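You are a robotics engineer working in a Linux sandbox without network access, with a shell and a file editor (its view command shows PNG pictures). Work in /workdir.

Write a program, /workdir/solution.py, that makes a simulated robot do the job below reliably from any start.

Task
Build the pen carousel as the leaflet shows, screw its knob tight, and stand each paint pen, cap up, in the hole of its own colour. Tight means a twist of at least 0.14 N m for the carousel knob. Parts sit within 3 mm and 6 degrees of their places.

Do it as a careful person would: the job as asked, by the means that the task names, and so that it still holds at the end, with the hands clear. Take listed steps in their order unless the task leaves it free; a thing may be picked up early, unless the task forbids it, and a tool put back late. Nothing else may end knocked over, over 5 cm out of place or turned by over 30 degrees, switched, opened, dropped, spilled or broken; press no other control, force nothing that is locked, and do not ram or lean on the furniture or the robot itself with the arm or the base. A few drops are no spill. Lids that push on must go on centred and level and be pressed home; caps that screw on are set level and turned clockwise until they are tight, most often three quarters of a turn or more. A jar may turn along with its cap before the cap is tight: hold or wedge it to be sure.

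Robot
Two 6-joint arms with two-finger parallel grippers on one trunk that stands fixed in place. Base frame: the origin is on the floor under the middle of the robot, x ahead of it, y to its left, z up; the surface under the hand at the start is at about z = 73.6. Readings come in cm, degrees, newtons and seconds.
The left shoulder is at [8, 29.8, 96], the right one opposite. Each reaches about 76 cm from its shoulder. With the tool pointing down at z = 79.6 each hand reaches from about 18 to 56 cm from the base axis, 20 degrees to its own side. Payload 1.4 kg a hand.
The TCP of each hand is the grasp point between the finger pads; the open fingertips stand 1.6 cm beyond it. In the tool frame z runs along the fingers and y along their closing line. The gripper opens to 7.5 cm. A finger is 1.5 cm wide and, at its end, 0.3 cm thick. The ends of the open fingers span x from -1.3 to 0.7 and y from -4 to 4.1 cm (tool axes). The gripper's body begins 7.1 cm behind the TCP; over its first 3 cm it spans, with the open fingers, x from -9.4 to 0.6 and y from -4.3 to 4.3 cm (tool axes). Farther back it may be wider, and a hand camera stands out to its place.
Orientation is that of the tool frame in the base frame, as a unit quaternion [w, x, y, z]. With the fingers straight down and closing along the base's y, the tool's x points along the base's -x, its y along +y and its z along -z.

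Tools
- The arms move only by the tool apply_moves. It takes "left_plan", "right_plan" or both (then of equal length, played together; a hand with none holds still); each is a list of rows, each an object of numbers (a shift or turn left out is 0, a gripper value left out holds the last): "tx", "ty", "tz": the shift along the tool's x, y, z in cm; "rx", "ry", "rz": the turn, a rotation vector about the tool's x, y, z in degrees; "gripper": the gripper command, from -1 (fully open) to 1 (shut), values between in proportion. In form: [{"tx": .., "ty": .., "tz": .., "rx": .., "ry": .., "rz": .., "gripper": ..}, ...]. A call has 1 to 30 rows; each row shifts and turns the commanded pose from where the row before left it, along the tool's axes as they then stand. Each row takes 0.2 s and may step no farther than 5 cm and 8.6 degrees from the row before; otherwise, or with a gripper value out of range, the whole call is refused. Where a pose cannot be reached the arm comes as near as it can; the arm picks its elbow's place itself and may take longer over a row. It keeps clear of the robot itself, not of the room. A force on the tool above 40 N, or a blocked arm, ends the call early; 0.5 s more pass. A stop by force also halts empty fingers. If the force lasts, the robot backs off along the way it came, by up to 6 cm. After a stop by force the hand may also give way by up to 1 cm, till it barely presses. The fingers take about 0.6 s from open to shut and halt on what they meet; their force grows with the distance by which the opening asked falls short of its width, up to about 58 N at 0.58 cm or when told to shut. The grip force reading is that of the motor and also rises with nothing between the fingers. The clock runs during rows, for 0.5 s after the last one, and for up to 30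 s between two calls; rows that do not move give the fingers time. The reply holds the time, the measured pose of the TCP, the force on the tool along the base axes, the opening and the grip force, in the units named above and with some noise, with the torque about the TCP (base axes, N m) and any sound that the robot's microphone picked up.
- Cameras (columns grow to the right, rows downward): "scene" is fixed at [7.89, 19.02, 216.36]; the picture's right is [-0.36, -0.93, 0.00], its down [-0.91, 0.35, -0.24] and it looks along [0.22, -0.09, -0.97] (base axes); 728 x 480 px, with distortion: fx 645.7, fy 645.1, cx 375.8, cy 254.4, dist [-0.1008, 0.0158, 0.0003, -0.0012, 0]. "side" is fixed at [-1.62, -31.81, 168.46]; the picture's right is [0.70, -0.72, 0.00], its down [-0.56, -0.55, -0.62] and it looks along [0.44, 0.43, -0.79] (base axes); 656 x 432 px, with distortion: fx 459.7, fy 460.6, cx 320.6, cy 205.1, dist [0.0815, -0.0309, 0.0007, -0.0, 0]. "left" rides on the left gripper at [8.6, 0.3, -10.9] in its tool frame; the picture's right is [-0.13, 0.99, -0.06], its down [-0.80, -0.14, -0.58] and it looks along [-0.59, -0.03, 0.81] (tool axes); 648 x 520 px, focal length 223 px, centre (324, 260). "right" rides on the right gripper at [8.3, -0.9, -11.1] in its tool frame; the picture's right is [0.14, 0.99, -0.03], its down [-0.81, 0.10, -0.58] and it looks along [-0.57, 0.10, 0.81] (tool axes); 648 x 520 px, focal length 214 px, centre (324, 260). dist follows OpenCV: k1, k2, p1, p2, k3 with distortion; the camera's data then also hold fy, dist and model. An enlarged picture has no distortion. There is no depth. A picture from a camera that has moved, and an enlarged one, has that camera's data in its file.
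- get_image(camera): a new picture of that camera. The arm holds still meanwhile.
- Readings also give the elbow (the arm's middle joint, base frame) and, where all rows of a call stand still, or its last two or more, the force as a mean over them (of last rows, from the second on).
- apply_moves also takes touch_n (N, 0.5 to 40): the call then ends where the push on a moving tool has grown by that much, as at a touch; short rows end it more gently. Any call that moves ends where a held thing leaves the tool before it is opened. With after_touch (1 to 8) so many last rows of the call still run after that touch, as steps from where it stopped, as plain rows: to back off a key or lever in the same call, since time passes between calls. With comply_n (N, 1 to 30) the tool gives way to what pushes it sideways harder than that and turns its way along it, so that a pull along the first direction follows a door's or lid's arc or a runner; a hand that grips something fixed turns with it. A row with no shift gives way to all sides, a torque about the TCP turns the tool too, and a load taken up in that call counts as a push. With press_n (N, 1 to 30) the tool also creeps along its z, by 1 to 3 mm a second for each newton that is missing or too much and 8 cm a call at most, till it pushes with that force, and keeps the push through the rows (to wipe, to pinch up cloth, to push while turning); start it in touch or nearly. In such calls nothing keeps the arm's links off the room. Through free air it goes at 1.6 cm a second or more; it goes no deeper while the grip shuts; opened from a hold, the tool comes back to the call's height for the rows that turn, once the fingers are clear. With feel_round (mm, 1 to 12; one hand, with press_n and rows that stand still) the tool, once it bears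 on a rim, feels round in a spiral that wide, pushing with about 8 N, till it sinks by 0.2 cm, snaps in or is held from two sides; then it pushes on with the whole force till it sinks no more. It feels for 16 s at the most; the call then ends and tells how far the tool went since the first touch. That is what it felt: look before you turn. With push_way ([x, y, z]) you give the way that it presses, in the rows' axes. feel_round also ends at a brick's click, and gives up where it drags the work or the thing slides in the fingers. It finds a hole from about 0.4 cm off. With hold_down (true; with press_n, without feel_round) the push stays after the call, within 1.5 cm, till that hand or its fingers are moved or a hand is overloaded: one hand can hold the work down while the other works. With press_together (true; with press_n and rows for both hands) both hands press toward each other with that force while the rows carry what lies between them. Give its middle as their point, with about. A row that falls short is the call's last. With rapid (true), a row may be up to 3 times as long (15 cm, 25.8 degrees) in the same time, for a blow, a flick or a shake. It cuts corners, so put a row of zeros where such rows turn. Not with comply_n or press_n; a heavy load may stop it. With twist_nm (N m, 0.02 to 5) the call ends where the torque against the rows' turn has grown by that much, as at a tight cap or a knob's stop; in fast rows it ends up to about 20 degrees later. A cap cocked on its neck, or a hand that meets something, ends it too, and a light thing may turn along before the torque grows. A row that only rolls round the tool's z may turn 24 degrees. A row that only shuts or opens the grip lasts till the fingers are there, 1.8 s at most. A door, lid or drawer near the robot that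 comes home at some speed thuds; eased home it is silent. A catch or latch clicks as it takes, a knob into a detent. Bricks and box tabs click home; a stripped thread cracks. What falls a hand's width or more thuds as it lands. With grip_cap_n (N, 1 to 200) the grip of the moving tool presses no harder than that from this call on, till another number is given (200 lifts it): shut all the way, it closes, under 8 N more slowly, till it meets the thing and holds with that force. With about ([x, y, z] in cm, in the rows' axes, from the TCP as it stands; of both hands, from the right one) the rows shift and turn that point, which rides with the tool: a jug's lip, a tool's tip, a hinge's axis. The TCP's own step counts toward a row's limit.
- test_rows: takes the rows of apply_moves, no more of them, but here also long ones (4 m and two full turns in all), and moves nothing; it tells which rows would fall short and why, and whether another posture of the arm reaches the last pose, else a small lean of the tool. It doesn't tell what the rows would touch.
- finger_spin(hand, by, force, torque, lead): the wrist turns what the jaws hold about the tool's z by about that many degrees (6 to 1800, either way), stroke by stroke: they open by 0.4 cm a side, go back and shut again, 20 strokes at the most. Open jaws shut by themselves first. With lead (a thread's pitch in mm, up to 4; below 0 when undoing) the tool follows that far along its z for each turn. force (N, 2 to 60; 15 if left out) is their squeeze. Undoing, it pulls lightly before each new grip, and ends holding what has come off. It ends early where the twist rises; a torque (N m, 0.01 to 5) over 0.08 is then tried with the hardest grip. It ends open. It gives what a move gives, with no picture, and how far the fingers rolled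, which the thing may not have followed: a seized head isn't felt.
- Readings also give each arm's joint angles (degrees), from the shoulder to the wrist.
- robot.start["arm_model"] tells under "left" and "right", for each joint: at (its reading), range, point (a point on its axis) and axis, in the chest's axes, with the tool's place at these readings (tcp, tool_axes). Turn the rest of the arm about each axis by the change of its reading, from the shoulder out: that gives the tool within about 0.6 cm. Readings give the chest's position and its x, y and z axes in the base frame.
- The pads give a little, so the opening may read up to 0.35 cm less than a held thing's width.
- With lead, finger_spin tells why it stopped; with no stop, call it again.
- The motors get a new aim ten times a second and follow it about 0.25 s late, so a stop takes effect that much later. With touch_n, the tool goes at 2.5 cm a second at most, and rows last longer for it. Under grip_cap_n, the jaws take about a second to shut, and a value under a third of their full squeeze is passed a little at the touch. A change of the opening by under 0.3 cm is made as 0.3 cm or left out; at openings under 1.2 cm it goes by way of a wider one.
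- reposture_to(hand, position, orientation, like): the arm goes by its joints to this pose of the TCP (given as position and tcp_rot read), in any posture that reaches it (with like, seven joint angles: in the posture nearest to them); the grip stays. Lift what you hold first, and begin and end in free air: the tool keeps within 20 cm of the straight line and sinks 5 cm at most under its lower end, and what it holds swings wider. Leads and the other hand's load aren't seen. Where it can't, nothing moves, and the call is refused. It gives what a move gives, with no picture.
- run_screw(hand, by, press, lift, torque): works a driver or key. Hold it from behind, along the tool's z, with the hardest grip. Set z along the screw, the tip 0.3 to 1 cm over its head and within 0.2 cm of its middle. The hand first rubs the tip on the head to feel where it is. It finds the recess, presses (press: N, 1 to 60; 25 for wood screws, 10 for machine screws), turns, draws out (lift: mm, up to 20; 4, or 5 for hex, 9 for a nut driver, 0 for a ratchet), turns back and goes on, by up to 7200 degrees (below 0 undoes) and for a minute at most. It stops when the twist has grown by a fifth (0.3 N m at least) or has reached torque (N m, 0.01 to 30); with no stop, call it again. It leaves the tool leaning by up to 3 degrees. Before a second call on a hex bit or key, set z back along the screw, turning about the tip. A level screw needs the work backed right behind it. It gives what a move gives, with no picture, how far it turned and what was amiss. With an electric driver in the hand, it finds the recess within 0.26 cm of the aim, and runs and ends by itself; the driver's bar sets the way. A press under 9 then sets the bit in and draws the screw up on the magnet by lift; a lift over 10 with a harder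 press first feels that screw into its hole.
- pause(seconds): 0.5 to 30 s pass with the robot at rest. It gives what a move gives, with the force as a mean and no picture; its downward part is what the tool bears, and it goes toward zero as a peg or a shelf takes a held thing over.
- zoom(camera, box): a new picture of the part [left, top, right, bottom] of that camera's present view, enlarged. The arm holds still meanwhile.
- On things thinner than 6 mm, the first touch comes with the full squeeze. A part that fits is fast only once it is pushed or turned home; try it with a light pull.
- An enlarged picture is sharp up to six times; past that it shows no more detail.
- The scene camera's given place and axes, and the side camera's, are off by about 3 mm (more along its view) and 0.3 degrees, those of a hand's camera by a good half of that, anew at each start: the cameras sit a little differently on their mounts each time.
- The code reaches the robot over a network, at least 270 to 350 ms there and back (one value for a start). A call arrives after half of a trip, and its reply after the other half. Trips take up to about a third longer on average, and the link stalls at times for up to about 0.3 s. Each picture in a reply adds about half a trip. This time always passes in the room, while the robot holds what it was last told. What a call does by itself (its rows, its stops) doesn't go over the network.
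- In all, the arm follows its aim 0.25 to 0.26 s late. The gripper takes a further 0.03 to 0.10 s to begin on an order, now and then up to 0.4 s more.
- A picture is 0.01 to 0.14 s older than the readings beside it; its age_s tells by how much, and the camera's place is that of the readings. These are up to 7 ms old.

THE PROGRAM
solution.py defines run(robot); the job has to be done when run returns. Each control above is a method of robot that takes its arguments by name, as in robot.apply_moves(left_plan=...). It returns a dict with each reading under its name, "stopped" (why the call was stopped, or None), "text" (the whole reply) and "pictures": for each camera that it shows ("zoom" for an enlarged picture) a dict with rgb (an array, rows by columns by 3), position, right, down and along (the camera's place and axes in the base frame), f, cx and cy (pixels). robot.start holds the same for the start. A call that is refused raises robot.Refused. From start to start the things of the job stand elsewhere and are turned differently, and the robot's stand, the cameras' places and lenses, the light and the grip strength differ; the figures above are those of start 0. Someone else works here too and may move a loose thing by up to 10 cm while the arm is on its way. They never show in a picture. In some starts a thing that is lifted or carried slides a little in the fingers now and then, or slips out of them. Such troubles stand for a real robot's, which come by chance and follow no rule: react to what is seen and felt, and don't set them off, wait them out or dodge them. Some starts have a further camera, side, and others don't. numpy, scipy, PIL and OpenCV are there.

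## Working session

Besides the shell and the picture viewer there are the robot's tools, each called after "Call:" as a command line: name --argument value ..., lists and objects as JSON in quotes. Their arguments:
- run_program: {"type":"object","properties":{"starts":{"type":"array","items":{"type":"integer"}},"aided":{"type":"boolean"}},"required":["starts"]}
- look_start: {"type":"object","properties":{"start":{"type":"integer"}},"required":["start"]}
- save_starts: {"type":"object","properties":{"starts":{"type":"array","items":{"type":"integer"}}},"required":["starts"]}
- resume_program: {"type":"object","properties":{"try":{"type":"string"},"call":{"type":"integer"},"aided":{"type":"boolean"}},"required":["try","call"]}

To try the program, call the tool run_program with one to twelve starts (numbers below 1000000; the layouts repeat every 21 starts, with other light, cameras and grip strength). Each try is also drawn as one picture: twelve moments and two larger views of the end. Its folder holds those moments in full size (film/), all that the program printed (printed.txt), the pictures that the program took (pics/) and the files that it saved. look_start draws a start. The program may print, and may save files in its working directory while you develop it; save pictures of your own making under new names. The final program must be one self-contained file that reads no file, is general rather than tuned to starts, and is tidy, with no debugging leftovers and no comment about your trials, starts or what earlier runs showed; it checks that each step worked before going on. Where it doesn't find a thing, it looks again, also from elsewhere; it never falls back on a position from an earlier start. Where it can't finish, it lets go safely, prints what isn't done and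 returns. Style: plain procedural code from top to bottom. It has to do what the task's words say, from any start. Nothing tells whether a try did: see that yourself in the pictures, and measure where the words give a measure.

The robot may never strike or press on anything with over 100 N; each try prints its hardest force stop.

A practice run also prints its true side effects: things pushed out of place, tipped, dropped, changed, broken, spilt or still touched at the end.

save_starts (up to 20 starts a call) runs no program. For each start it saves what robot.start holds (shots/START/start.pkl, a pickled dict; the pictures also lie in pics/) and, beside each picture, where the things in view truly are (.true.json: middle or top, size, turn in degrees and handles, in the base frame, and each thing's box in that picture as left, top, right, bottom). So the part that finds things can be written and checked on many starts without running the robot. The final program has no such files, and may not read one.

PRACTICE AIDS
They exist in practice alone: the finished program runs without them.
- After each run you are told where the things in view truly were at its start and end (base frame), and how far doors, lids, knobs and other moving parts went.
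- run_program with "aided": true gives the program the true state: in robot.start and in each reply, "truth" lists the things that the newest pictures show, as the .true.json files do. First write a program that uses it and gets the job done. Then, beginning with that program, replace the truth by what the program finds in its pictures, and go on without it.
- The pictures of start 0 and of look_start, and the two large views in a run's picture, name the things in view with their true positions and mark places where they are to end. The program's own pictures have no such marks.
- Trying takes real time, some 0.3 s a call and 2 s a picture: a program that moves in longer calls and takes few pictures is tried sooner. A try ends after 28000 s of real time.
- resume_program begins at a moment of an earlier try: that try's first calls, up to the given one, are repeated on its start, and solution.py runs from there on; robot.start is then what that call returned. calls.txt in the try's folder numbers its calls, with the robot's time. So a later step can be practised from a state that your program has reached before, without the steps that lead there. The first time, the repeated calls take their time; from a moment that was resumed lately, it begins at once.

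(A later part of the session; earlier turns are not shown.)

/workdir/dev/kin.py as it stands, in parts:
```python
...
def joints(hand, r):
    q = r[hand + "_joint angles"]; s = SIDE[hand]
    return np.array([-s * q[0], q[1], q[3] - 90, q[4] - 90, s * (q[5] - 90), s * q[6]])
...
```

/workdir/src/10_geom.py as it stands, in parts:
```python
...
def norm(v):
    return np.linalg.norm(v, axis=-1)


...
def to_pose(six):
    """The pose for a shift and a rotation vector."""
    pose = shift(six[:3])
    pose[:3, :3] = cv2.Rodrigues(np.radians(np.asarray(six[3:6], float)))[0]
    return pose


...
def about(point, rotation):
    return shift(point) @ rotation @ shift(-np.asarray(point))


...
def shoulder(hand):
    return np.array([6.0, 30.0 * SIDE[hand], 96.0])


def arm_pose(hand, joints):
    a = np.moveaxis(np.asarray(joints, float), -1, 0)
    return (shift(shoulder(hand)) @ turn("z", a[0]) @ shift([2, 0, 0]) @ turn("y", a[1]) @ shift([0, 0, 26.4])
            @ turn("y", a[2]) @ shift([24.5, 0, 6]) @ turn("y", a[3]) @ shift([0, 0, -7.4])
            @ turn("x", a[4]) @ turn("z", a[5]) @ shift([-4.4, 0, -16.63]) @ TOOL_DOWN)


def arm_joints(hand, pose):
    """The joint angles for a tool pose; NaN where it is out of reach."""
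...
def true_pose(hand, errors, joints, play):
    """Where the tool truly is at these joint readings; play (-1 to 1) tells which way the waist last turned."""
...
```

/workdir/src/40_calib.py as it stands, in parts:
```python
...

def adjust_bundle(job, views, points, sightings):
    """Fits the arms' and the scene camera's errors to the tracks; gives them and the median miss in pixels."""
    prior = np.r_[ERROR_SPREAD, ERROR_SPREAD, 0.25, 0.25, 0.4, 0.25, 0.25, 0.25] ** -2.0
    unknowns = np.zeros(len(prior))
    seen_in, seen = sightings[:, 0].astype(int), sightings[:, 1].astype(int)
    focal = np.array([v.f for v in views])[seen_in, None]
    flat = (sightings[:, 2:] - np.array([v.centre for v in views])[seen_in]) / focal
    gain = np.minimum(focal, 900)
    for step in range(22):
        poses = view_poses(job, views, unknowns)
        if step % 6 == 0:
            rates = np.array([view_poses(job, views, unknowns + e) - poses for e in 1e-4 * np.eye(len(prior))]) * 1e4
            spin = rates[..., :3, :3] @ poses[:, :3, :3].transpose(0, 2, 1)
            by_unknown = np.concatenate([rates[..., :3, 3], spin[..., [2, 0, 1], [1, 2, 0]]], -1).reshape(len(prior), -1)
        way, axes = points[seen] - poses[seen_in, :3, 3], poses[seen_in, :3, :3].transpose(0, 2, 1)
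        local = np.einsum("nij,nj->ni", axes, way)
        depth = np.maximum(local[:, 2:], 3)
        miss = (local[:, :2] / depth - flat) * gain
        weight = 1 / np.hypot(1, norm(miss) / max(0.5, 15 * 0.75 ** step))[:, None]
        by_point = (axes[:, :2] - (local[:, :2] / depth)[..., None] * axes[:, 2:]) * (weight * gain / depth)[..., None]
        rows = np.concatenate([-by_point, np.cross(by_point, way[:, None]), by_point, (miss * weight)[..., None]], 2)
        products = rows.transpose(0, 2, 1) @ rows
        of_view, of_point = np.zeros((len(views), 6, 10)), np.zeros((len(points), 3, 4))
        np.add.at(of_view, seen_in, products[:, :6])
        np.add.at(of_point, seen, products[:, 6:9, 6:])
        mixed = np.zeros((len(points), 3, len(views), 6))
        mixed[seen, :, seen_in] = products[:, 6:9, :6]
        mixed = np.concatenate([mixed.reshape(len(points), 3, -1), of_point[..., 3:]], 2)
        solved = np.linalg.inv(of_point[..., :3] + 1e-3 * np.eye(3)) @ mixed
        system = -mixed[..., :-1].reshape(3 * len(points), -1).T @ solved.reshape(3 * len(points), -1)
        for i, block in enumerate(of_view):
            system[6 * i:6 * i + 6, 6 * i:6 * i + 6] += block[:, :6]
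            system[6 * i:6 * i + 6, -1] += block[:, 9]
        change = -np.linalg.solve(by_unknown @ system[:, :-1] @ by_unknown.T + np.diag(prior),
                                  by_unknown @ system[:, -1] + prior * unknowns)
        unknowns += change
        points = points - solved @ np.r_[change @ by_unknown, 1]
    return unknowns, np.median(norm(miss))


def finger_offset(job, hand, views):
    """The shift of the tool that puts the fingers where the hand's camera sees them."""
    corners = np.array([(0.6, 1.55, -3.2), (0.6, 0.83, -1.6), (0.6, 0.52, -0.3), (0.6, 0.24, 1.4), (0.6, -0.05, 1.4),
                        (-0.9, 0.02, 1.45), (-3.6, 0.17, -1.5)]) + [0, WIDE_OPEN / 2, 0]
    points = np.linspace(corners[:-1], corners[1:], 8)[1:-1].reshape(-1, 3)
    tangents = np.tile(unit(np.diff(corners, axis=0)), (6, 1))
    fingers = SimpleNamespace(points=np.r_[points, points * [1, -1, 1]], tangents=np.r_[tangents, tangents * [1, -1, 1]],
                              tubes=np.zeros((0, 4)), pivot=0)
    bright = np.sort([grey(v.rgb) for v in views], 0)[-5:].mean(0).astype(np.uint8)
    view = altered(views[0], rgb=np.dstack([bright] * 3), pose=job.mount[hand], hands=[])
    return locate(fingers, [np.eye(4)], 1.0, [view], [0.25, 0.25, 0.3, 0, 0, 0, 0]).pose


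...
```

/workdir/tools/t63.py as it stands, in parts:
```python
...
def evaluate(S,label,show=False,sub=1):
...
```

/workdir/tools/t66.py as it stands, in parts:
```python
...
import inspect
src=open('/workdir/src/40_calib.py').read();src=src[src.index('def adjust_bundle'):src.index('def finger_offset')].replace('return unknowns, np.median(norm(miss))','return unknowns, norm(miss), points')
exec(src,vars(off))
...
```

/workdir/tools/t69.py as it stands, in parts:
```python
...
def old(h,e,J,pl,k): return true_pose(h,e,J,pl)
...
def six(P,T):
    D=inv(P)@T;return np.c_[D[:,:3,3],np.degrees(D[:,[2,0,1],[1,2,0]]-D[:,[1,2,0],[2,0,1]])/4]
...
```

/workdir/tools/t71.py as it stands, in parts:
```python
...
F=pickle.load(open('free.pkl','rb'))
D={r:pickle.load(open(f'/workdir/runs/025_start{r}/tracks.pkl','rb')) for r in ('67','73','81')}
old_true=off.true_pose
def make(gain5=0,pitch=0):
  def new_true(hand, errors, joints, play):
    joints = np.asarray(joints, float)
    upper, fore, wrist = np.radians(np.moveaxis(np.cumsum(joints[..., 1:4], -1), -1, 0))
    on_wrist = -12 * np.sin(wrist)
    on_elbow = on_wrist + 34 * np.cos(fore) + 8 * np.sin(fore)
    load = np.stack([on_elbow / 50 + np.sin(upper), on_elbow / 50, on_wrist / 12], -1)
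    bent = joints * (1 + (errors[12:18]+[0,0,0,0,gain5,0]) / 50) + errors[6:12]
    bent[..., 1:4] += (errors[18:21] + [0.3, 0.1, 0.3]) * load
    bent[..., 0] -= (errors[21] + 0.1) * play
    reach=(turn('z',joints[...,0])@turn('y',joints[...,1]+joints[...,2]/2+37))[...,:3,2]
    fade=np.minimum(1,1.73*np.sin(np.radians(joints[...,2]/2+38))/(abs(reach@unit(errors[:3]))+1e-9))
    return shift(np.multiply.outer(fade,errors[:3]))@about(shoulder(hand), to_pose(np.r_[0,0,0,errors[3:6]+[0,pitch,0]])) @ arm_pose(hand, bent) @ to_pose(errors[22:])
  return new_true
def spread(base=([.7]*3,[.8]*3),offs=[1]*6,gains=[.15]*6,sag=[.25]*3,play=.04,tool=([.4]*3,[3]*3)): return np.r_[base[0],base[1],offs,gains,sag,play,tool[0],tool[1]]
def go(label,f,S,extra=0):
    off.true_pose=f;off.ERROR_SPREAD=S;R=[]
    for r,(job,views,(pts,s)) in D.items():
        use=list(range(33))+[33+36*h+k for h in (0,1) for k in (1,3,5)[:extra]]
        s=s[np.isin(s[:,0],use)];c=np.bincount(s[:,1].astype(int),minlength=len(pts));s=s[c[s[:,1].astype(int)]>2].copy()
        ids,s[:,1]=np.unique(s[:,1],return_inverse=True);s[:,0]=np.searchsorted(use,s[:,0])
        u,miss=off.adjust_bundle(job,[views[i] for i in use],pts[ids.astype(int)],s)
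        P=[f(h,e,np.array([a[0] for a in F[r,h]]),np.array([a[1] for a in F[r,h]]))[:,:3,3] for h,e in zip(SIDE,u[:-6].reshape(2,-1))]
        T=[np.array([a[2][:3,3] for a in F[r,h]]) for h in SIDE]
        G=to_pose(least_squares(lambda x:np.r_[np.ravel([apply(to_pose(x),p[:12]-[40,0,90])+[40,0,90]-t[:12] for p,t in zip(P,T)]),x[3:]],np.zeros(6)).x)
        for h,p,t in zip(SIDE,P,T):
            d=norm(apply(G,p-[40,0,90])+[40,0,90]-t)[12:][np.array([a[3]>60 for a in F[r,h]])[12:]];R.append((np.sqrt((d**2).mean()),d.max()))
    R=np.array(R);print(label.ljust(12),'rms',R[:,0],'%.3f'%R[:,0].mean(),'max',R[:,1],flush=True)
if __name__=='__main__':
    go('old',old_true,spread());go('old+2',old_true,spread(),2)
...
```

```bash
cd /workdir/tools && export OPENBLAS_NUM_THREADS=1 && python - <<'E'
s=open('t71.py').read()
s=s.replace("def make(gain5=0,pitch=0):","def make(gain5=0,pitch=0,K=1.73,whole=0):").replace("fade=np.minimum(1,1.73*np.sin","fade=np.minimum(1,(K+errors[28:].sum())*np.sin").replace("to_pose(errors[22:])","to_pose(errors[22:28])")
s=s.replace("[33+36*h+k for h in (0,1) for k in (1,3,5)[:extra]]","sorted(sum([sorted([i for i in range(33+36*h,69+36*h) if (s[:,0]==i).sum()>100],key=lambda i:abs(views[i].joints[2]+50)+abs(views[i].joints[0])/2)[:extra] for h in (0,1)],[]))")
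s=s.replace("[np.array([a[3]>60 for a in F[r,h]])[12:]]","[np.array([a[3]>60 and a[0][2]>-60 for a in F[r,h]])[12:]]")
s=s[:s.index("if __name__")]
open('t71.py','w').write(s)
E
cat > t74.py <<'E'
from t71 import *
W=spread(offs=[1,1,1,3,3,3]);S2=spread(base=([1.2,.3,.3],[.3,.8,.3]),offs=[.7,.7,.7,3,3,3],tool=([.3]*3,[.3]*3));S3=spread(base=([1.2,.4,.7],[.4,.8,.4]),offs=[.7,.7,1,3,3,3],tool=([.3]*3,[.3]*3))
go('old',old_true,spread());go('old+2',old_true,spread(),2)
for n,S in (('W',W),('S2',S2),('S3',S3)):
    for K,f in ((1.73,1e-3),(2.0,1e-3),(1.85,.35)):
        for x in (0,1,2): go(f'{n} {K} {f} +{x}'.ljust(20),make(-.4,K=K),np.r_[S,f],x)
E
python t74.py
```

```text
old          rms [0.32 0.18 0.74 0.28 0.2  0.13] 0.308 max [0.95 0.41 2.12 0.72 0.67 0.41]
old+2        rms [0.26 0.14 0.75 0.25 0.16 0.13] 0.281 max [0.67 0.28 2.08 0.62 0.63 0.36]
W 1.73 0.001 +0      rms [0.25 0.15 0.49 0.22 0.27 0.14] 0.254 max [0.7  0.34 0.95 0.5  0.53 0.4 ]
W 1.73 0.001 +1      rms [0.49 0.24 0.22 0.27 0.11 0.16] 0.248 max [0.9  0.55 0.44 0.49 0.16 0.42]
W 1.73 0.001 +2      rms [0.21 0.15 0.19 0.29 0.14 0.13] 0.187 max [0.49 0.38 0.36 0.53 0.56 0.36]
W 2.0 0.001 +0       rms [0.21 0.14 0.41 0.22 0.2  0.15] 0.223 max [0.61 0.36 0.85 0.54 0.66 0.37]
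W 2.0 0.001 +1       rms [0.43 0.24 0.26 0.24 0.17 0.15] 0.249 max [0.85 0.53 0.54 0.53 0.38 0.41]
W 2.0 0.001 +2       rms [0.21 0.12 0.23 0.27 0.28 0.14] 0.208 max [0.51 0.35 0.49 0.5  0.56 0.38]
W 1.85 0.35 +0       rms [0.24 0.15 0.48 0.21 0.25 0.14] 0.244 max [0.64 0.38 0.93 0.54 0.5  0.4 ]
W 1.85 0.35 +1       rms [0.48 0.24 0.24 0.28 0.11 0.14] 0.248 max [0.89 0.55 0.5  0.5  0.2  0.39]
W 1.85 0.35 +2       rms [0.2  0.15 0.19 0.31 0.15 0.15] 0.191 max [0.45 0.41 0.34 0.56 0.46 0.37]
S2 1.73 0.001 +0     rms [0.35 0.15 0.58 0.2  0.36 0.15] 0.297 max [0.76 0.39 1.17 0.54 0.68 0.4 ]
S2 1.73 0.001 +1     rms [0.5  0.23 0.21 0.26 0.19 0.16] 0.261 max [0.93 0.53 0.42 0.47 0.63 0.39]
S2 1.73 0.001 +2     rms [0.27 0.3  0.2  0.28 0.17 0.16] 0.230 max [0.56 0.63 0.4  0.49 0.49 0.34]
S2 2.0 0.001 +0      rms [0.24 0.14 0.43 0.2  0.28 0.14] 0.239 max [0.64 0.33 0.94 0.57 0.57 0.39]
S2 2.0 0.001 +1      rms [0.41 0.23 0.25 0.23 0.12 0.13] 0.230 max [0.85 0.5  0.54 0.54 0.42 0.32]
S2 2.0 0.001 +2      rms [0.21 0.18 0.24 0.24 0.16 0.16] 0.197 max [0.5  0.4  0.53 0.51 0.53 0.37]
S2 1.85 0.35 +0      rms [0.29 0.15 0.52 0.2  0.24 0.19] 0.264 max [0.7  0.38 1.09 0.56 0.62 0.39]
S2 1.85 0.35 +1      rms [0.46 0.23 0.24 0.24 0.17 0.18] 0.253 max [0.9  0.51 0.52 0.53 0.59 0.37]
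S2 1.85 0.35 +2      rms [0.21 0.18 0.22 0.26 0.16 0.15] 0.197 max [0.44 0.45 0.46 0.47 0.61 0.32]
S3 1.73 0.001 +0     rms [0.28 0.14 0.51 0.21 0.33 0.13] 0.265 max [0.74 0.37 1.07 0.54 0.65 0.38]
S3 1.73 0.001 +1     rms [0.48 0.23 0.24 0.26 0.37 0.18] 0.293 max [0.9  0.53 0.52 0.5  0.64 0.48]
S3 1.73 0.001 +2     rms [0.21 0.14 0.22 0.28 0.11 0.13] 0.182 max [0.5  0.37 0.5  0.48 0.34 0.35]
S3 2.0 0.001 +0      rms [0.22 0.15 0.39 0.21 0.26 0.13] 0.224 max [0.66 0.38 0.87 0.56 0.53 0.39]
S3 2.0 0.001 +1      rms [0.42 0.24 0.26 0.23 0.16 0.14] 0.243 max [0.86 0.51 0.59 0.56 0.53 0.37]
S3 2.0 0.001 +2      rms [0.2  0.18 0.25 0.25 0.23 0.14] 0.208 max [0.49 0.39 0.58 0.53 0.51 0.37]
S3 1.85 0.35 +0      rms [0.24 0.14 0.47 0.2  0.3  0.13] 0.248 max [0.69 0.37 1.02 0.56 0.6  0.38]
S3 1.85 0.35 +1      rms [0.46 0.23 0.25 0.26 0.18 0.17] 0.259 max [0.89 0.53 0.55 0.52 0.61 0.36]
S3 1.85 0.35 +2      rms [0.21 0.14 0.22 0.28 0.18 0.14] 0.193 max [0.5  0.38 0.5  0.48 0.6  0.39]
```

```bash
cd /workdir/tools && export OPENBLAS_NUM_THREADS=1 && cat > t75.py <<'E'
from t69 import *
keys=list(F);data=[]
for key in keys:
    f=[a for a in F[key] if a[3]>60];data.append((key[1],np.array([a[0] for a in f]),np.array([a[1] for a in f]),np.array([a[2] for a in f])))
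def bare(h,e,J,pl):
    e=e.copy();e[:6]=0;return true_pose(h,e,J,pl)
def mk(kind):
    def m(h,e,J,pl,k):
        R=arm_pose(h,J);R2=about(shoulder(h),to_pose(1e-3*e[:6]))@R
        dq=(arm_joints(h,R2)-J)*1e3;b=(R2-R)[:,:3,3]*1e3
        size=np.hypot(norm(b),k[1]*norm(e[3:6]))
        if kind=='joint2': return bare(h,e,J+dq*np.minimum(1,(4.6+k[0])*size/norm(dq))[:,None],pl)
        if kind=='jointmax': return bare(h,e,J+dq*np.minimum(1,(3.6+k[0])*size/abs(dq).max(1))[:,None],pl)
        if kind=='const': return bare(h,e,J+dq*np.minimum(1,(8+k[0])/abs(dq).max(1))[:,None],pl)
        s=np.minimum(1,(4.6+k[0])*size/norm(dq))
        P=bare(h,e,J,pl);return P+s[:,None,None]*(about(shoulder(h),to_pose(e[:6]))@P-P)
    return m
X=[least_squares(lambda x:np.r_[six(old(h,x,J,pl,0),T).ravel()/.1,x/S],.1*np.ones(28)).x for h,J,pl,T in data]
for name in sys.argv[1:]:
    m=mk(name)
    res=lambda x:[six(about([45,0,75],to_pose(x[171+6*(i//2):][:6]))@m(h,x[3+28*i:31+28*i],J,pl,x[:3]),T) for i,(h,J,pl,T) in enumerate(data)]
    r=least_squares(lambda x:np.r_[np.vstack(res(x)).ravel()/.1,x[3:171]/np.tile(S,6),x[:3]*.3,x[171:]/.6],np.r_[0,.5,0,np.ravel(X),np.zeros(18)],max_nfev=15);x=r.x
    print(name,'cost %.0f'%r.cost,'k',x[:3],'rms',np.array([np.sqrt((norm(a[:,:3])**2).mean()) for a in res(x)]),'max',np.array([norm(a[:,:3]).max() for a in res(x)]),flush=True)
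    print(x[3:171].reshape(6,28)[:,:22]);print(x[171:])
E
(python t75.py joint2 const > a.txt 2>&1 & python t75.py jointmax blend > b.txt 2>&1; wait); cat a.txt b.txt
```

```text
joint2 cost 188 k [-1.11  1.91 -0.  ] rms [0.1  0.07 0.09 0.11 0.07 0.08] max [0.3  0.13 0.2  0.22 0.19 0.24]
[[ 2.38  0.18 -0.12  0.08 -0.42 -1.58  0.88  0.3   0.25  5.09  1.48 -0.98  0.12  0.18  0.14  0.1  -0.39 -0.03 -0.03  0.19  0.36 -0.02]
 [-0.49  0.19  0.62 -0.03 -0.57  0.01 -0.01  0.52  0.73 -2.07 -0.74 -0.49  0.08  0.08  0.08  0.05 -0.37 -0.03  0.05 -0.2   0.39  0.01]
 [-2.48 -0.33  0.35  0.25 -0.83 -0.09  0.68  0.03  0.81 -6.76 -0.29  0.19  0.04  0.   -0.04  0.01 -0.39 -0.04  0.03 -0.04  0.15 -0.01]
 [ 1.62 -0.27 -0.36 -0.2  -1.15 -0.44 -0.04  0.54  0.39  3.35  1.71 -0.9  -0.02 -0.05  0.1   0.13 -0.36 -0.01  0.14 -0.03  0.25 -0.01]
 [-1.11  0.11  0.35  0.05 -0.89 -0.13 -0.01  0.25  0.33 -3.7  -1.33  0.08 -0.04 -0.09 -0.1  -0.1  -0.35 -0.02  0.03  0.04  0.05  0.01]
 [-0.18  0.08  0.03  0.22 -0.67  0.05  0.01  0.07  0.18 -0.17 -1.64 -0.3   0.07 -0.03 -0.05  0.02 -0.4  -0.01  0.04  0.03  0.27 -0.01]]
[-0.18  0.14 -0.35  0.26 -0.31  0.12 -0.35 -0.11 -0.09 -0.13  0.32 -0.4   0.32 -0.05  0.15 -0.09 -0.44 -0.  ]
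const cost 181 k [-0.21  0.   -0.  ] rms [0.09 0.07 0.08 0.1  0.07 0.08] max [0.34 0.13 0.2  0.21 0.19 0.24]
[[ 2.04  0.   -0.47 -0.13 -0.7  -1.51  1.02  0.33  0.03  5.24  1.46 -0.98  0.07  0.15  0.09 -0.   -0.4  -0.02 -0.04  0.16  0.29 -0.01]
 [-0.5  -0.03  0.58 -0.24 -0.89  0.11  0.18  0.52  0.73 -2.07 -0.73 -0.49  0.09  0.08  0.08  0.06 -0.37 -0.03  0.06 -0.2   0.39  0.01]
 [-2.38 -0.32  0.44  0.27 -0.68 -0.08  0.47  0.06  0.85 -6.75 -0.29  0.19  0.03  0.04 -0.1   0.01 -0.38 -0.04 -0.05 -0.07  0.18 -0.01]
 [ 1.5  -0.26 -0.31 -0.19 -1.01 -0.22 -0.46  0.51  0.32  3.44  1.71 -0.9  -0.02 -0.05  0.1   0.12 -0.36 -0.02  0.14 -0.05  0.24 -0.01]
 [-1.26  0.09  0.24 -0.04 -0.88 -0.05 -0.03  0.24  0.33 -3.7  -1.32  0.09 -0.04 -0.06 -0.05 -0.07 -0.34 -0.02  0.05  0.05  0.08  0.  ]
 [-0.27  0.07  0.01  0.14 -0.65  0.03  0.09  0.07  0.2  -0.19 -1.64 -0.3   0.08 -0.03 -0.05  0.03 -0.4  -0.01  0.05  0.03  0.28 -0.01]]
[-0.14  0.23 -0.42  0.47  0.   -0.17 -0.29  0.01 -0.11 -0.15  0.2  -0.2   0.45 -0.05  0.24 -0.01 -0.46 -0.05]
jointmax cost 184 k [-1.09  2.06  0.  ] rms [0.09 0.07 0.09 0.1  0.07 0.08] max [0.31 0.13 0.2  0.21 0.19 0.24]
[[ 2.36  0.15 -0.2   0.06 -0.5  -1.63  0.94  0.31  0.21  5.12  1.48 -0.98  0.11  0.18  0.13  0.08 -0.39 -0.03 -0.03  0.18  0.35 -0.02]
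 [-0.47  0.15  0.57 -0.05 -0.65  0.01  0.03  0.52  0.73 -2.06 -0.74 -0.49  0.08  0.08  0.08  0.05 -0.37 -0.03  0.05 -0.2   0.39  0.01]
 [-2.37 -0.32  0.46  0.3  -0.72 -0.09  0.45  0.03  0.88 -6.77 -0.29  0.19  0.04  0.01 -0.1   0.   -0.39 -0.04 -0.03 -0.05  0.16 -0.01]
 [ 1.47 -0.27 -0.36 -0.17 -1.06 -0.46 -0.26  0.54  0.27  3.48  1.72 -0.9  -0.02 -0.05  0.1   0.12 -0.35 -0.01  0.13 -0.06  0.25 -0.01]
 [-1.07  0.08  0.35  0.05 -0.86 -0.11  0.    0.24  0.31 -3.68 -1.33  0.08 -0.05 -0.09 -0.1  -0.1  -0.35 -0.02  0.03  0.04  0.04  0.  ]
 [-0.1   0.05  0.04  0.22 -0.65  0.04  0.06  0.07  0.17 -0.17 -1.64 -0.3   0.07 -0.03 -0.06  0.02 -0.4  -0.01  0.04  0.03  0.27 -0.01]]
[-0.22  0.16 -0.35  0.28 -0.23  0.09 -0.3   0.02 -0.12 -0.17  0.24 -0.17  0.27 -0.05  0.16 -0.09 -0.47 -0.03]
blend cost 197 k [-0.74  1.78  0.  ] rms [0.1  0.07 0.09 0.11 0.07 0.08] max [0.31 0.13 0.18 0.24 0.2  0.24]
[[ 2.46  0.25  0.02  0.08 -0.16 -1.61  0.77  0.18 -0.04  5.36  1.39 -0.97  0.09  0.15 -0.05 -0.04 -0.43 -0.04 -0.15  0.21  0.18 -0.02]
 [-0.5   0.24  1.   -0.07 -0.59 -0.08 -0.04  0.5   0.7  -2.05 -0.73 -0.5   0.09  0.08  0.09  0.06 -0.37 -0.03  0.06 -0.2   0.4   0.01]
 [-2.44 -0.32  0.43  0.03 -0.44 -0.1   0.56 -0.15  0.86 -6.8  -0.36  0.23 -0.01  0.01 -0.25 -0.01 -0.38 -0.02 -0.14 -0.04  0.09 -0.01]
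 [ 1.58 -0.33 -0.16 -0.41 -0.99 -0.22 -0.38  0.46  0.09  3.63  1.75 -0.88  0.   -0.07  0.03  0.07 -0.36 -0.01  0.12 -0.08  0.18 -0.  ]
 [-1.13  0.1   0.32 -0.03 -0.86 -0.12  0.05  0.24  0.15 -3.56 -1.36  0.09 -0.08 -0.1  -0.15 -0.13 -0.35 -0.02 -0.01  0.02  0.    0.  ]
 [-0.06  0.05  0.18  0.12 -0.72  0.06  0.09  0.06  0.17 -0.16 -1.64 -0.3   0.08 -0.03 -0.05  0.02 -0.4  -0.01  0.04  0.03  0.26 -0.01]]
[-0.26  0.19 -0.74  0.31 -0.28  0.25 -0.4   0.06 -0.35  0.07  0.3  -0.3   0.22 -0.04  0.01  0.02 -0.38 -0.08]
```

```bash
cd /workdir/tools && export OPENBLAS_NUM_THREADS=1 && python - <<'E'
s=open('t75.py').read()
s=s.replace("        s=np.minimum(1,(4.6","""        if kind=='const2': return bare(h,e,J+dq*np.minimum(1,(10+k[0])/norm(dq))[:,None],pl)
        if kind=='exact':
            dq2=arm_joints(h,about(shoulder(h),to_pose(e[:6]))@R)-J;dq2=np.where(np.isfinite(dq2),dq2,dq)
            return bare(h,e,J+dq2*np.minimum(1,(8+k[0])/abs(dq2).max(1))[:,None],pl)
        if kind=='total':
            t=dq+e[6:12];e=e.copy();e[6:12]=0
            return bare(h,e,J+t*np.minimum(1,(8+k[0])/abs(t).max(1))[:,None],pl)
        if kind=='after':
            Q=J+e[6:12];dq=(arm_joints(h,about(shoulder(h),to_pose(1e-3*e[:6]))@arm_pose(h,Q))-Q)*1e3
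            return bare(h,e,J+dq*np.minimum(1,(8+k[0])/abs(dq).max(1))[:,None],pl)
        s=np.minimum(1,(4.6""").replace("    print(x[3:171]","    0 and print(x[3:171]").replace(";print(x[171:])","")
open('t75.py','w').write(s)
E
(python t75.py const2 exact > a.txt 2>&1 & python t75.py total after > b.txt 2>&1; wait); cat a.txt b.txt
cat > t76.py <<'E'
from t71 import *
def make2(mean):
  def f(hand, errors, joints, play):
    joints=np.asarray(joints,float);e=errors+mean
    step = 1000 * (arm_joints(hand, about(shoulder(hand), to_pose(e[:6] / 1000)) @ arm_pose(hand, joints)) - joints)
    e[:6]=0
    return old_true(hand,e,joints+step/np.maximum(1,abs(step).max(-1,keepdims=True)/8),play)
  return f
M=np.zeros(28);M[16]=-.38;M2=M.copy();M2[[4,7,8,20]]=-.7,.25,.3,.2
W=spread(offs=[1,1,1,3,3,3]);S2=spread(base=([1.2,.3,.4],[.3,.5,.7]),offs=[.7,.5,.5,3,2,2],gains=[.1]*6,sag=[.15]*3,tool=([.3]*3,[.3]*3));S3=spread(base=([1.2,.4,.7],[.4,.8,.8]),offs=[1,.7,.7,3,3,3],tool=([.3]*3,[.3]*3))
if __name__=='__main__':
  for n,S in (('W',W),('S2',S2),('S3',S3)):
    for mn,m in (('M',M),('M2',M2)):
        for x in (0,1,2): go(f'{n} {mn} +{x}'.ljust(12),make2(m),S,x)
E
python t76.py
```

```text
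const2 cost 181 k [0.85 0.   0.  ] rms [0.09 0.07 0.09 0.11 0.07 0.08] max [0.33 0.13 0.19 0.22 0.19 0.24]
exact cost 199 k [-1.08  0.   -0.  ] rms [0.09 0.07 0.1  0.11 0.07 0.08] max [0.36 0.14 0.19 0.25 0.18 0.24]
total cost 422 k [4.68 0.   0.  ] rms [0.14 0.07 0.18 0.15 0.09 0.08] max [0.47 0.13 0.63 0.59 0.22 0.24]
after cost 190 k [-0.1 -0.  -0. ] rms [0.09 0.07 0.09 0.11 0.07 0.08] max [0.34 0.13 0.19 0.23 0.2  0.25]
W M +0       rms [0.27 0.16 0.35 0.24 0.16 0.13] 0.217 max [0.58 0.37 0.79 0.49 0.46 0.39]
W M +1       rms [0.2  0.18 0.15 0.19 0.12 0.12] 0.160 max [0.41 0.36 0.29 0.4  0.29 0.36]
W M +2       rms [0.23 0.18 0.22 0.23 0.12 0.13] 0.184 max [0.49 0.35 0.39 0.42 0.3  0.35]
W M2 +0      rms [0.28 0.15 0.25 0.18 0.16 0.13] 0.193 max [0.62 0.36 0.58 0.38 0.46 0.39]
W M2 +1      rms [0.19 0.17 0.61 0.25 0.11 0.12] 0.243 max [0.42 0.34 1.36 0.55 0.27 0.35]
W M2 +2      rms [0.2  0.19 0.4  0.36 0.11 0.12] 0.230 max [0.41 0.38 0.82 0.59 0.27 0.34]
S2 M +0      rms [0.47 0.18 0.3  0.16 0.14 0.14] 0.230 max [0.86 0.38 0.58 0.3  0.22 0.4 ]
S2 M +1      rms [0.24 0.19 0.13 0.19 0.1  0.13] 0.161 max [0.41 0.37 0.27 0.4  0.22 0.36]
S2 M +2      rms [0.25 0.2  0.12 0.18 0.1  0.13] 0.162 max [0.52 0.39 0.25 0.37 0.31 0.34]
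S2 M2 +0     rms [0.5  0.16 0.31 0.17 0.13 0.13] 0.236 max [0.89 0.37 0.6  0.4  0.24 0.39]
S2 M2 +1     rms [0.33 0.18 0.21 0.23 0.09 0.12] 0.191 max [0.56 0.35 0.41 0.41 0.17 0.34]
S2 M2 +2     rms [0.15 0.16 0.37 0.25 0.21 0.15] 0.217 max [0.31 0.31 0.6  0.42 0.61 0.36]
S3 M +0      rms [0.49 0.17 0.3  0.18 0.13 0.13] 0.234 max [0.92 0.38 0.56 0.43 0.23 0.38]
S3 M +1      rms [0.21 0.18 0.14 0.18 0.09 0.12] 0.153 max [0.42 0.35 0.28 0.39 0.19 0.34]
S3 M +2      rms [0.16 0.18 0.33 0.32 0.2  0.16] 0.225 max [0.33 0.36 0.8  0.61 0.69 0.35]
S3 M2 +0     rms [0.51 0.16 0.28 0.19 0.13 0.12] 0.232 max [0.94 0.37 0.53 0.41 0.25 0.38]
S3 M2 +1     rms [0.2  0.16 0.31 0.27 0.09 0.12] 0.193 max [0.43 0.33 0.8  0.52 0.17 0.34]
S3 M2 +2     rms [0.14 0.16 0.2  0.19 0.17 0.16] 0.171 max [0.33 0.33 0.45 0.42 0.59 0.37]
```

```bash
cd /workdir/tools && export OPENBLAS_NUM_THREADS=1 && cat > t77.py <<'E'
from t76 import *
def set_ba(n,every,decay):
    src=open('/workdir/src/40_calib.py').read();src=src[src.index('def adjust_bundle'):src.index('def finger_offset')].replace('range(22)',f'range({n})').replace('step % 6',f'step % {every}').replace('0.75 ** step',f'{decay} ** step')
    exec(src,vars(off))
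if __name__=='__main__':
  n,every,decay=eval(sys.argv[1]);set_ba(n,every,decay);t=time.time()
  for nm,S in (('W',W),('S2',S2),('S3',S3)):
    for mn,m in (('M',M),('M2',M2)):
        for x in (0,1,2): go(f'{n} {nm} {mn} +{x}'.ljust(12),make2(m),S,x)
  print((time.time()-t)/54)
E
(python t77.py 22,2,.75 > a.txt 2>&1 & python t77.py 48,2,.9 > b.txt 2>&1; wait); cat a.txt b.txt
```

```text
22 W M +0    rms [0.27 0.16 0.36 0.23 0.16 0.13] 0.216 max [0.58 0.37 0.62 0.56 0.46 0.39]
22 W M +1    rms [0.2  0.18 0.17 0.19 0.09 0.12] 0.160 max [0.41 0.36 0.35 0.41 0.24 0.35]
22 W M +2    rms [0.16 0.17 0.13 0.18 0.1  0.12] 0.144 max [0.33 0.34 0.27 0.38 0.29 0.34]
22 W M2 +0   rms [0.28 0.15 0.25 0.18 0.16 0.13] 0.191 max [0.62 0.36 0.56 0.37 0.46 0.39]
22 W M2 +1   rms [0.19 0.17 0.63 0.25 0.11 0.12] 0.245 max [0.42 0.34 1.45 0.55 0.27 0.35]
22 W M2 +2   rms [0.15 0.16 0.14 0.18 0.11 0.12] 0.142 max [0.33 0.32 0.3  0.39 0.28 0.34]
22 S2 M +0   rms [0.52 0.18 0.29 0.18 0.14 0.14] 0.241 max [0.93 0.38 0.66 0.3  0.22 0.4 ]
22 S2 M +1   rms [0.24 0.18 0.13 0.19 0.1  0.13] 0.162 max [0.41 0.37 0.27 0.41 0.2  0.36]
22 S2 M +2   rms [0.17 0.18 0.12 0.19 0.1  0.13] 0.148 max [0.38 0.35 0.25 0.38 0.25 0.34]
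22 S2 M2 +0  rms [0.51 0.16 0.28 0.17 0.13 0.13] 0.230 max [0.9  0.37 0.54 0.35 0.24 0.39]
22 S2 M2 +1  rms [0.21 0.17 0.16 0.18 0.09 0.12] 0.155 max [0.43 0.33 0.31 0.4  0.17 0.34]
22 S2 M2 +2  rms [0.15 0.17 0.14 0.18 0.11 0.15] 0.149 max [0.31 0.31 0.28 0.38 0.22 0.38]
22 S3 M +0   rms [0.56 0.17 0.29 0.19 0.13 0.13] 0.245 max [1.01 0.38 0.68 0.35 0.23 0.38]
22 S3 M +1   rms [0.21 0.18 0.17 0.19 0.09 0.12] 0.158 max [0.42 0.35 0.35 0.39 0.19 0.34]
22 S3 M +2   rms [0.16 0.17 0.12 0.19 0.1  0.12] 0.141 max [0.32 0.33 0.24 0.38 0.25 0.33]
22 S3 M2 +0  rms [0.51 0.16 0.32 0.18 0.13 0.12] 0.238 max [0.94 0.37 0.62 0.44 0.25 0.38]
22 S3 M2 +1  rms [0.19 0.17 0.16 0.18 0.09 0.12] 0.152 max [0.43 0.34 0.3  0.4  0.18 0.34]
22 S3 M2 +2  rms [0.14 0.16 0.12 0.19 0.11 0.15] 0.146 max [0.34 0.31 0.24 0.42 0.23 0.38]
0.6647078019601328
48 W M +0    rms [0.26 0.16 0.36 0.22 0.16 0.13] 0.216 max [0.57 0.37 0.62 0.56 0.46 0.39]
48 W M +1    rms [0.2  0.18 0.15 0.19 0.1  0.12] 0.156 max [0.41 0.35 0.29 0.39 0.25 0.36]
48 W M +2    rms [0.16 0.17 0.13 0.19 0.11 0.12] 0.145 max [0.33 0.34 0.27 0.38 0.29 0.34]
48 W M2 +0   rms [0.28 0.15 0.35 0.24 0.16 0.13] 0.220 max [0.62 0.36 0.77 0.51 0.46 0.39]
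48 W M2 +1   rms [0.19 0.17 0.71 0.34 0.1  0.12] 0.271 max [0.42 0.34 1.73 0.75 0.23 0.35]
48 W M2 +2   rms [0.15 0.16 0.16 0.17 0.11 0.12] 0.144 max [0.33 0.32 0.35 0.37 0.28 0.34]
48 S2 M +0   rms [0.47 0.18 0.29 0.18 0.14 0.14] 0.232 max [0.86 0.38 0.66 0.3  0.22 0.4 ]
48 S2 M +1   rms [0.24 0.19 0.13 0.19 0.1  0.13] 0.162 max [0.41 0.37 0.27 0.41 0.2  0.36]
48 S2 M +2   rms [0.17 0.18 0.12 0.19 0.1  0.13] 0.148 max [0.38 0.35 0.25 0.38 0.25 0.35]
48 S2 M2 +0  rms [0.5  0.17 0.32 0.17 0.13 0.13] 0.237 max [0.89 0.37 0.61 0.41 0.24 0.39]
48 S2 M2 +1  rms [0.21 0.17 0.2  0.18 0.11 0.16] 0.173 max [0.43 0.33 0.37 0.38 0.2  0.41]
48 S2 M2 +2  rms [0.15 0.17 0.15 0.17 0.11 0.15] 0.150 max [0.31 0.31 0.34 0.36 0.22 0.38]
48 S3 M +0   rms [0.56 0.17 0.31 0.17 0.13 0.13] 0.246 max [1.01 0.38 0.57 0.41 0.23 0.39]
48 S3 M +1   rms [0.21 0.18 0.14 0.19 0.09 0.12] 0.155 max [0.42 0.35 0.27 0.4  0.19 0.35]
48 S3 M +2   rms [0.16 0.17 0.12 0.19 0.12 0.16] 0.151 max [0.33 0.33 0.24 0.38 0.25 0.39]
48 S3 M2 +0  rms [0.55 0.16 0.27 0.21 0.13 0.13] 0.244 max [1.   0.37 0.65 0.41 0.25 0.38]
48 S3 M2 +1  rms [0.19 0.17 0.71 0.62 0.09 0.12] 0.318 max [0.43 0.33 1.58 1.25 0.18 0.34]
48 S3 M2 +2  rms [0.14 0.16 0.14 0.16 0.12 0.15] 0.145 max [0.33 0.31 0.31 0.36 0.23 0.38]
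1.5002315309312608
```

```bash
cd /workdir/tools && export OPENBLAS_NUM_THREADS=1 && cat > t78.py <<'E'
from t76 import *
def set_ba(n,every,decay,damp):
    src=open('/workdir/src/40_calib.py').read();src=src[src.index('def adjust_bundle'):src.index('def finger_offset')].replace('range(22)',f'range({n})').replace('step % 6',f'step % {every}').replace('0.75 ** step',f'{decay} ** step')
    src=src.replace('+ np.diag(prior),',f'+ {damp}*np.diag(prior),')
    exec(src,vars(off))
if sys.argv[1]=='0':
  for damp in ('(1+step/4)','(1+step)'):
    set_ba(24,2,.75,damp)
    for nm,S in (('W',W),('S3',S3)):
      for mn,m in (('M',M),('M2',M2)):
        for x in (1,2,3): go(f'{damp} {nm} {mn} +{x}'.ljust(12),make2(m),S,x)
else:
  import t63
  set_ba(24,2,.75,'(1+step/4)')
  for nm,S in (('W',W),('S2',S2),('S3',S3)):
    for mn,m in (('M',M),('M2',M2)):
        off.true_pose=make2(m);t63.evaluate(S,nm+' '+mn,nm=='S3')
E
(python t78.py 0 > a.txt 2>&1 & python t78.py 1 > b.txt 2>&1; wait); cat a.txt b.txt
```

```text
(1+step/4) W M +1 rms [0.2  0.18 0.15 0.19 0.09 0.12] 0.156 max [0.41 0.36 0.28 0.4  0.24 0.35]
(1+step/4) W M +2 rms [0.16 0.17 0.12 0.19 0.1  0.12] 0.144 max [0.33 0.34 0.25 0.39 0.29 0.34]
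(1+step/4) W M +3 rms [0.16 0.18 0.63 0.55 0.1  0.14] 0.292 max [0.36 0.34 1.41 1.01 0.27 0.31]
(1+step/4) W M2 +1 rms [0.19 0.17 0.63 0.25 0.11 0.12] 0.246 max [0.42 0.34 1.53 0.56 0.27 0.35]
(1+step/4) W M2 +2 rms [0.15 0.16 0.64 0.29 0.11 0.12] 0.244 max [0.33 0.32 1.66 0.63 0.27 0.34]
(1+step/4) W M2 +3 rms [0.15 0.17 0.63 0.33 0.1  0.13] 0.254 max [0.32 0.33 1.69 0.71 0.26 0.3 ]
(1+step/4) S3 M +1 rms [0.2  0.18 0.14 0.19 0.09 0.12] 0.154 max [0.42 0.35 0.27 0.4  0.19 0.34]
(1+step/4) S3 M +2 rms [0.16 0.17 0.12 0.19 0.1  0.12] 0.141 max [0.32 0.33 0.24 0.38 0.25 0.33]
(1+step/4) S3 M +3 rms [0.16 0.18 0.12 0.17 0.11 0.16] 0.151 max [0.35 0.34 0.25 0.38 0.21 0.33]
(1+step/4) S3 M2 +1 rms [0.19 0.17 0.6  0.24 0.09 0.12] 0.233 max [0.43 0.34 1.32 0.53 0.18 0.34]
(1+step/4) S3 M2 +2 rms [0.14 0.16 0.58 0.28 0.1  0.12] 0.230 max [0.33 0.31 1.58 0.55 0.25 0.33]
(1+step/4) S3 M2 +3 rms [0.15 0.17 0.61 0.29 0.1  0.13] 0.241 max [0.31 0.32 1.52 0.63 0.24 0.29]
(1+step) W M +1 rms [0.2  0.17 0.15 0.18 0.12 0.12] 0.157 max [0.41 0.35 0.31 0.38 0.27 0.35]
(1+step) W M +2 rms [0.15 0.16 0.65 0.3  0.1  0.12] 0.249 max [0.32 0.33 1.83 0.65 0.28 0.34]
(1+step) W M +3 rms [0.15 0.17 0.64 0.4  0.1  0.13] 0.266 max [0.32 0.34 1.76 0.81 0.27 0.31]
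(1+step) W M2 +1 rms [0.19 0.16 0.65 0.27 0.11 0.11] 0.250 max [0.42 0.34 1.64 0.6  0.28 0.35]
(1+step) W M2 +2 rms [0.14 0.15 0.66 0.3  0.11 0.12] 0.247 max [0.34 0.32 1.84 0.65 0.27 0.34]
(1+step) W M2 +3 rms [0.15 0.16 0.64 0.38 0.1  0.13] 0.262 max [0.3  0.33 1.81 0.79 0.26 0.3 ]
(1+step) S3 M +1 rms [0.2  0.17 0.14 0.18 0.09 0.12] 0.150 max [0.42 0.35 0.29 0.38 0.2  0.34]
(1+step) S3 M +2 rms [0.15 0.16 0.62 0.29 0.1  0.12] 0.240 max [0.32 0.33 1.55 0.62 0.26 0.33]
(1+step) S3 M +3 rms [0.15 0.17 0.13 0.21 0.1  0.14] 0.150 max [0.33 0.34 0.31 0.45 0.25 0.3 ]
(1+step) S3 M2 +1 rms [0.19 0.16 0.62 0.25 0.09 0.12] 0.237 max [0.42 0.33 1.38 0.56 0.19 0.34]
(1+step) S3 M2 +2 rms [0.16 0.15 0.55 0.32 0.1  0.12] 0.233 max [0.33 0.3  1.5  0.59 0.25 0.32]
(1+step) S3 M2 +3 rms [0.15 0.16 0.62 0.34 0.1  0.13] 0.249 max [0.3  0.32 1.6  0.72 0.24 0.29]
W M miss 0.2744 rms 0.1264 med 0.1056 max 0.267 worst rms 0.240 (array([-0.54, -0.43,  0.21]), np.float64(0.6443850737192172))
W M2 miss 0.2725 rms 0.1282 med 0.1064 max 0.274 worst rms 0.252 (array([-0.64, -0.7 ,  0.08]), np.float64(0.7035702626418583))
S2 M miss 0.2759 rms 0.1270 med 0.1063 max 0.273 worst rms 0.229 (array([-0.59, -0.46,  0.2 ]), np.float64(0.6844639711281593))
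S2 M2 miss 0.2760 rms 0.1287 med 0.1058 max 0.278 worst rms 0.259 (array([-0.63, -0.51,  0.12]), np.float64(0.67950127829387))
S3 M miss 0.2736 rms 0.1287 med 0.1056 max 0.274 worst rms 0.238 (array([-0.7 , -0.58,  0.21]), np.float64(0.8011918839617643))
 mean [-0.1   0.06 -0.12  0.   -0.69  0.01 -0.02  0.19 -0.02 -0.   -0.1   0.78 -0.01 -0.03  0.01 -0.03 -0.04  0.01  0.06  0.03  0.05 -0.01  0.06  0.07  0.   -0.01 -0.04 -0.01]
 std  [1.03 0.22 0.26 0.14 0.33 0.22 0.37 0.27 0.35 2.2  1.51 1.79 0.06 0.05 0.06 0.05 0.07 0.06 0.07 0.05 0.07 0.02 0.16 0.11 0.17 0.12 0.13 0.02]
S3 M2 miss 0.2732 rms 0.1300 med 0.1058 max 0.280 worst rms 0.255 (array([-0.73, -0.62,  0.17]), np.float64(0.807176727873833))
 mean [-0.04  0.04 -0.19  0.01 -0.18  0.03 -0.04  0.02 -0.17 -0.17 -0.1   0.78 -0.02 -0.02  0.01  0.01 -0.06  0.01  0.04 -0.01 -0.06 -0.01  0.07  0.07  0.02 -0.01 -0.04 -0.01]
 std  [1.04 0.21 0.29 0.14 0.33 0.21 0.4  0.27 0.36 2.2  1.51 1.79 0.06 0.05 0.07 0.05 0.07 0.05 0.07 0.05 0.07 0.02 0.16 0.11 0.17 0.12 0.13 0.02]
```

```bash
cd /workdir/tools && export OPENBLAS_NUM_THREADS=1 && sed -i 's/^        P=\[f(h,e,np.array/        if SHOW and r=="73": print("     miss %.3f"%miss,u[:12],u[28:40],u[-6:])\n&/; s/^old_true=off.true_pose/&;SHOW=1/' t71.py && cat > t79.py <<'E'
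from t76 import *
from t77 import set_ba
def tied(m):
    f=make2(m)
    def g(h,e,J,p): e=e.copy();e[0]+=.42*e[9];return f(h,e,J,p)
    return g
S4=spread(base=([.5,.4,.5],[.4,.8,.8]),offs=[.8,.5,.5,3,2,2],tool=([.3]*3,[.3]*3))
set_ba(24,2,.75)
if sys.argv[1]=='0':
    for x in (1,2,3): go(f'W M2 {x}',make2(M2),W,x)
    for x in (1,2,3): go(f'S2 M2 {x}',make2(M2),S2,x)
else:
  for m in (M,M2):
    for x in (1,2,3): go(f'tied {x}',tied(m),S4,x)
E
(python t79.py 0 > a.txt 2>&1 & python t79.py 1 > b.txt 2>&1; wait); cat a.txt b.txt | cut -c1-260
```

```text
     miss 0.322 [-1.58 -0.66  0.74 -0.1   0.26  0.06  0.09 -0.71  0.4  -6.59 -0.24  0.11] [ 1.86 -0.4  -0.22 -0.54 -0.61 -0.39 -0.62  0.36 -0.81  4.18  1.74 -1.36] [ 0.08 -0.35  0.05  0.41  0.16  0.16]
W M2 1       rms [0.19 0.17 0.7  0.34 0.11 0.12] 0.273 max [0.42 0.34 1.72 0.76 0.27 0.35]
     miss 0.274 [-2.45 -0.24  0.38  0.19  0.   -0.09  0.33 -0.04 -0.34 -6.15 -0.33  0.29] [ 1.41 -0.08 -0.4  -0.28 -0.39  0.3  -1.17  0.29 -0.36  3.89  1.73 -1.33] [ 0.08 -0.15 -0.19  0.16 -0.    0.17]
W M2 2       rms [0.15 0.16 0.14 0.18 0.11 0.12] 0.142 max [0.33 0.32 0.32 0.38 0.28 0.34]
     miss 0.277 [-2.44 -0.27  0.33  0.24 -0.07 -0.1   0.38 -0.07 -0.33 -6.13 -0.32  0.28] [ 1.5  -0.12 -0.45 -0.22 -0.46 -0.32 -0.46  0.32 -0.34  3.87  1.73 -1.33] [ 0.09 -0.15 -0.18  0.18 -0.02  0.14]
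W M2 3       rms [0.15 0.17 0.13 0.17 0.1  0.13] 0.145 max [0.32 0.33 0.3  0.35 0.26 0.3 ]
     miss 0.276 [-2.4  -0.21  0.43  0.17 -0.06 -0.08  0.22 -0.   -0.24 -6.22 -0.33  0.9 ] [ 1.36 -0.06 -0.39 -0.24 -0.49 -0.26 -0.69  0.36 -0.28  3.81  1.75 -1.99] [ 0.07 -0.15 -0.2   0.18  0.01  0.24]
S2 M2 1      rms [0.21 0.17 0.16 0.18 0.09 0.12] 0.155 max [0.43 0.33 0.3  0.38 0.17 0.34]
     miss 0.283 [-2.44 -0.23  0.39  0.18  0.02 -0.06  0.3   0.01 -0.26 -6.21 -0.33  0.89] [ 1.44 -0.1  -0.4  -0.26 -0.37 -0.39 -0.48  0.24 -0.27  3.84  1.73 -2.  ] [ 0.08 -0.15 -0.21  0.16 -0.    0.16]
S2 M2 2      rms [0.15 0.17 0.14 0.16 0.11 0.15] 0.147 max [0.31 0.31 0.31 0.36 0.22 0.38]
     miss 0.285 [-2.45 -0.26  0.34  0.22 -0.07 -0.1   0.33 -0.02 -0.22 -6.22 -0.32  0.9 ] [ 1.44 -0.13 -0.34 -0.24 -0.45 -0.17 -0.63  0.29 -0.14  3.68  1.72 -2.03] [ 0.08 -0.15 -0.2   0.17  0.    0.18]
S2 M2 3      rms [0.15 0.18 0.14 0.18 0.1  0.17] 0.153 max [0.32 0.33 0.31 0.35 0.19 0.36]
     miss 0.290 [ 0.11 -0.25  0.51  0.22 -0.7  -0.1   0.29  0.17 -0.05 -6.1  -0.32  0.9 ] [-0.22 -0.07 -0.37 -0.24 -1.12  0.11 -1.01  0.4   0.08  3.85  1.74 -2.  ] [ 0.08 -0.15 -0.23  0.16  0.01  0.21]
tied 1       rms [0.21 0.18 0.13 0.19 0.09 0.12] 0.155 max [0.43 0.36 0.27 0.4  0.19 0.35]
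     miss 0.280 [ 0.04 -0.28  0.55  0.22 -0.6  -0.06  0.33  0.17 -0.06 -6.11 -0.33  0.89] [-0.27 -0.1  -0.35 -0.26 -0.98  0.45 -1.28  0.35 -0.04  3.99  1.72 -2.01] [ 0.1  -0.15 -0.27  0.13  0.01  0.15]
tied 2       rms [0.16 0.17 0.11 0.19 0.1  0.12] 0.141 max [0.32 0.34 0.22 0.39 0.25 0.33]
     miss 0.287 [ 0.06 -0.31  0.43  0.26 -0.73 -0.07  0.36  0.17 -0.08 -6.09 -0.31  0.9 ] [-0.14 -0.13 -0.37 -0.23 -1.11 -0.08 -0.67  0.39  0.04  3.86  1.72 -2.03] [ 0.1  -0.15 -0.25  0.16 -0.01  0.14]
tied 3       rms [0.16 0.18 0.12 0.19 0.1  0.14] 0.146 max [0.33 0.36 0.24 0.38 0.24 0.3 ]
     miss 0.275 [ 0.17 -0.25  0.47  0.19 -0.08 -0.08  0.3  -0.02 -0.23 -6.22 -0.32  0.91] [-0.19 -0.08 -0.39 -0.25 -0.53  0.05 -0.93  0.33 -0.24  3.8   1.75 -1.99] [ 0.07 -0.14 -0.21  0.19 -0.    0.18]
tied 1       rms [0.2  0.17 0.15 0.18 0.09 0.12] 0.152 max [0.44 0.34 0.29 0.39 0.17 0.34]
     miss 0.305 [ 0.11 -0.28  0.42  0.19  0.02 -0.02  0.48  0.12 -0.38 -6.22 -0.32  0.89] [ 0.07 -0.21 -0.33 -0.28 -0.43 -0.34 -0.34  0.15 -0.27  3.77  1.73 -1.96] [ 0.06 -0.16 -0.29  0.18 -0.05 -0.03]
tied 2       rms [0.14 0.16 0.16 0.18 0.1  0.12] 0.143 max [0.33 0.31 0.33 0.35 0.24 0.33]
     miss 0.280 [ 0.12 -0.3   0.42  0.25 -0.03 -0.09  0.41 -0.05 -0.24 -6.22 -0.31  0.9 ] [-0.1  -0.13 -0.45 -0.21 -0.43 -0.21 -0.52  0.23 -0.26  3.87  1.73 -2.02] [ 0.1  -0.15 -0.2   0.16 -0.03  0.1 ]
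tied 3       rms [0.15 0.17 0.12 0.17 0.1  0.14] 0.141 max [0.3  0.33 0.25 0.35 0.23 0.29]
```

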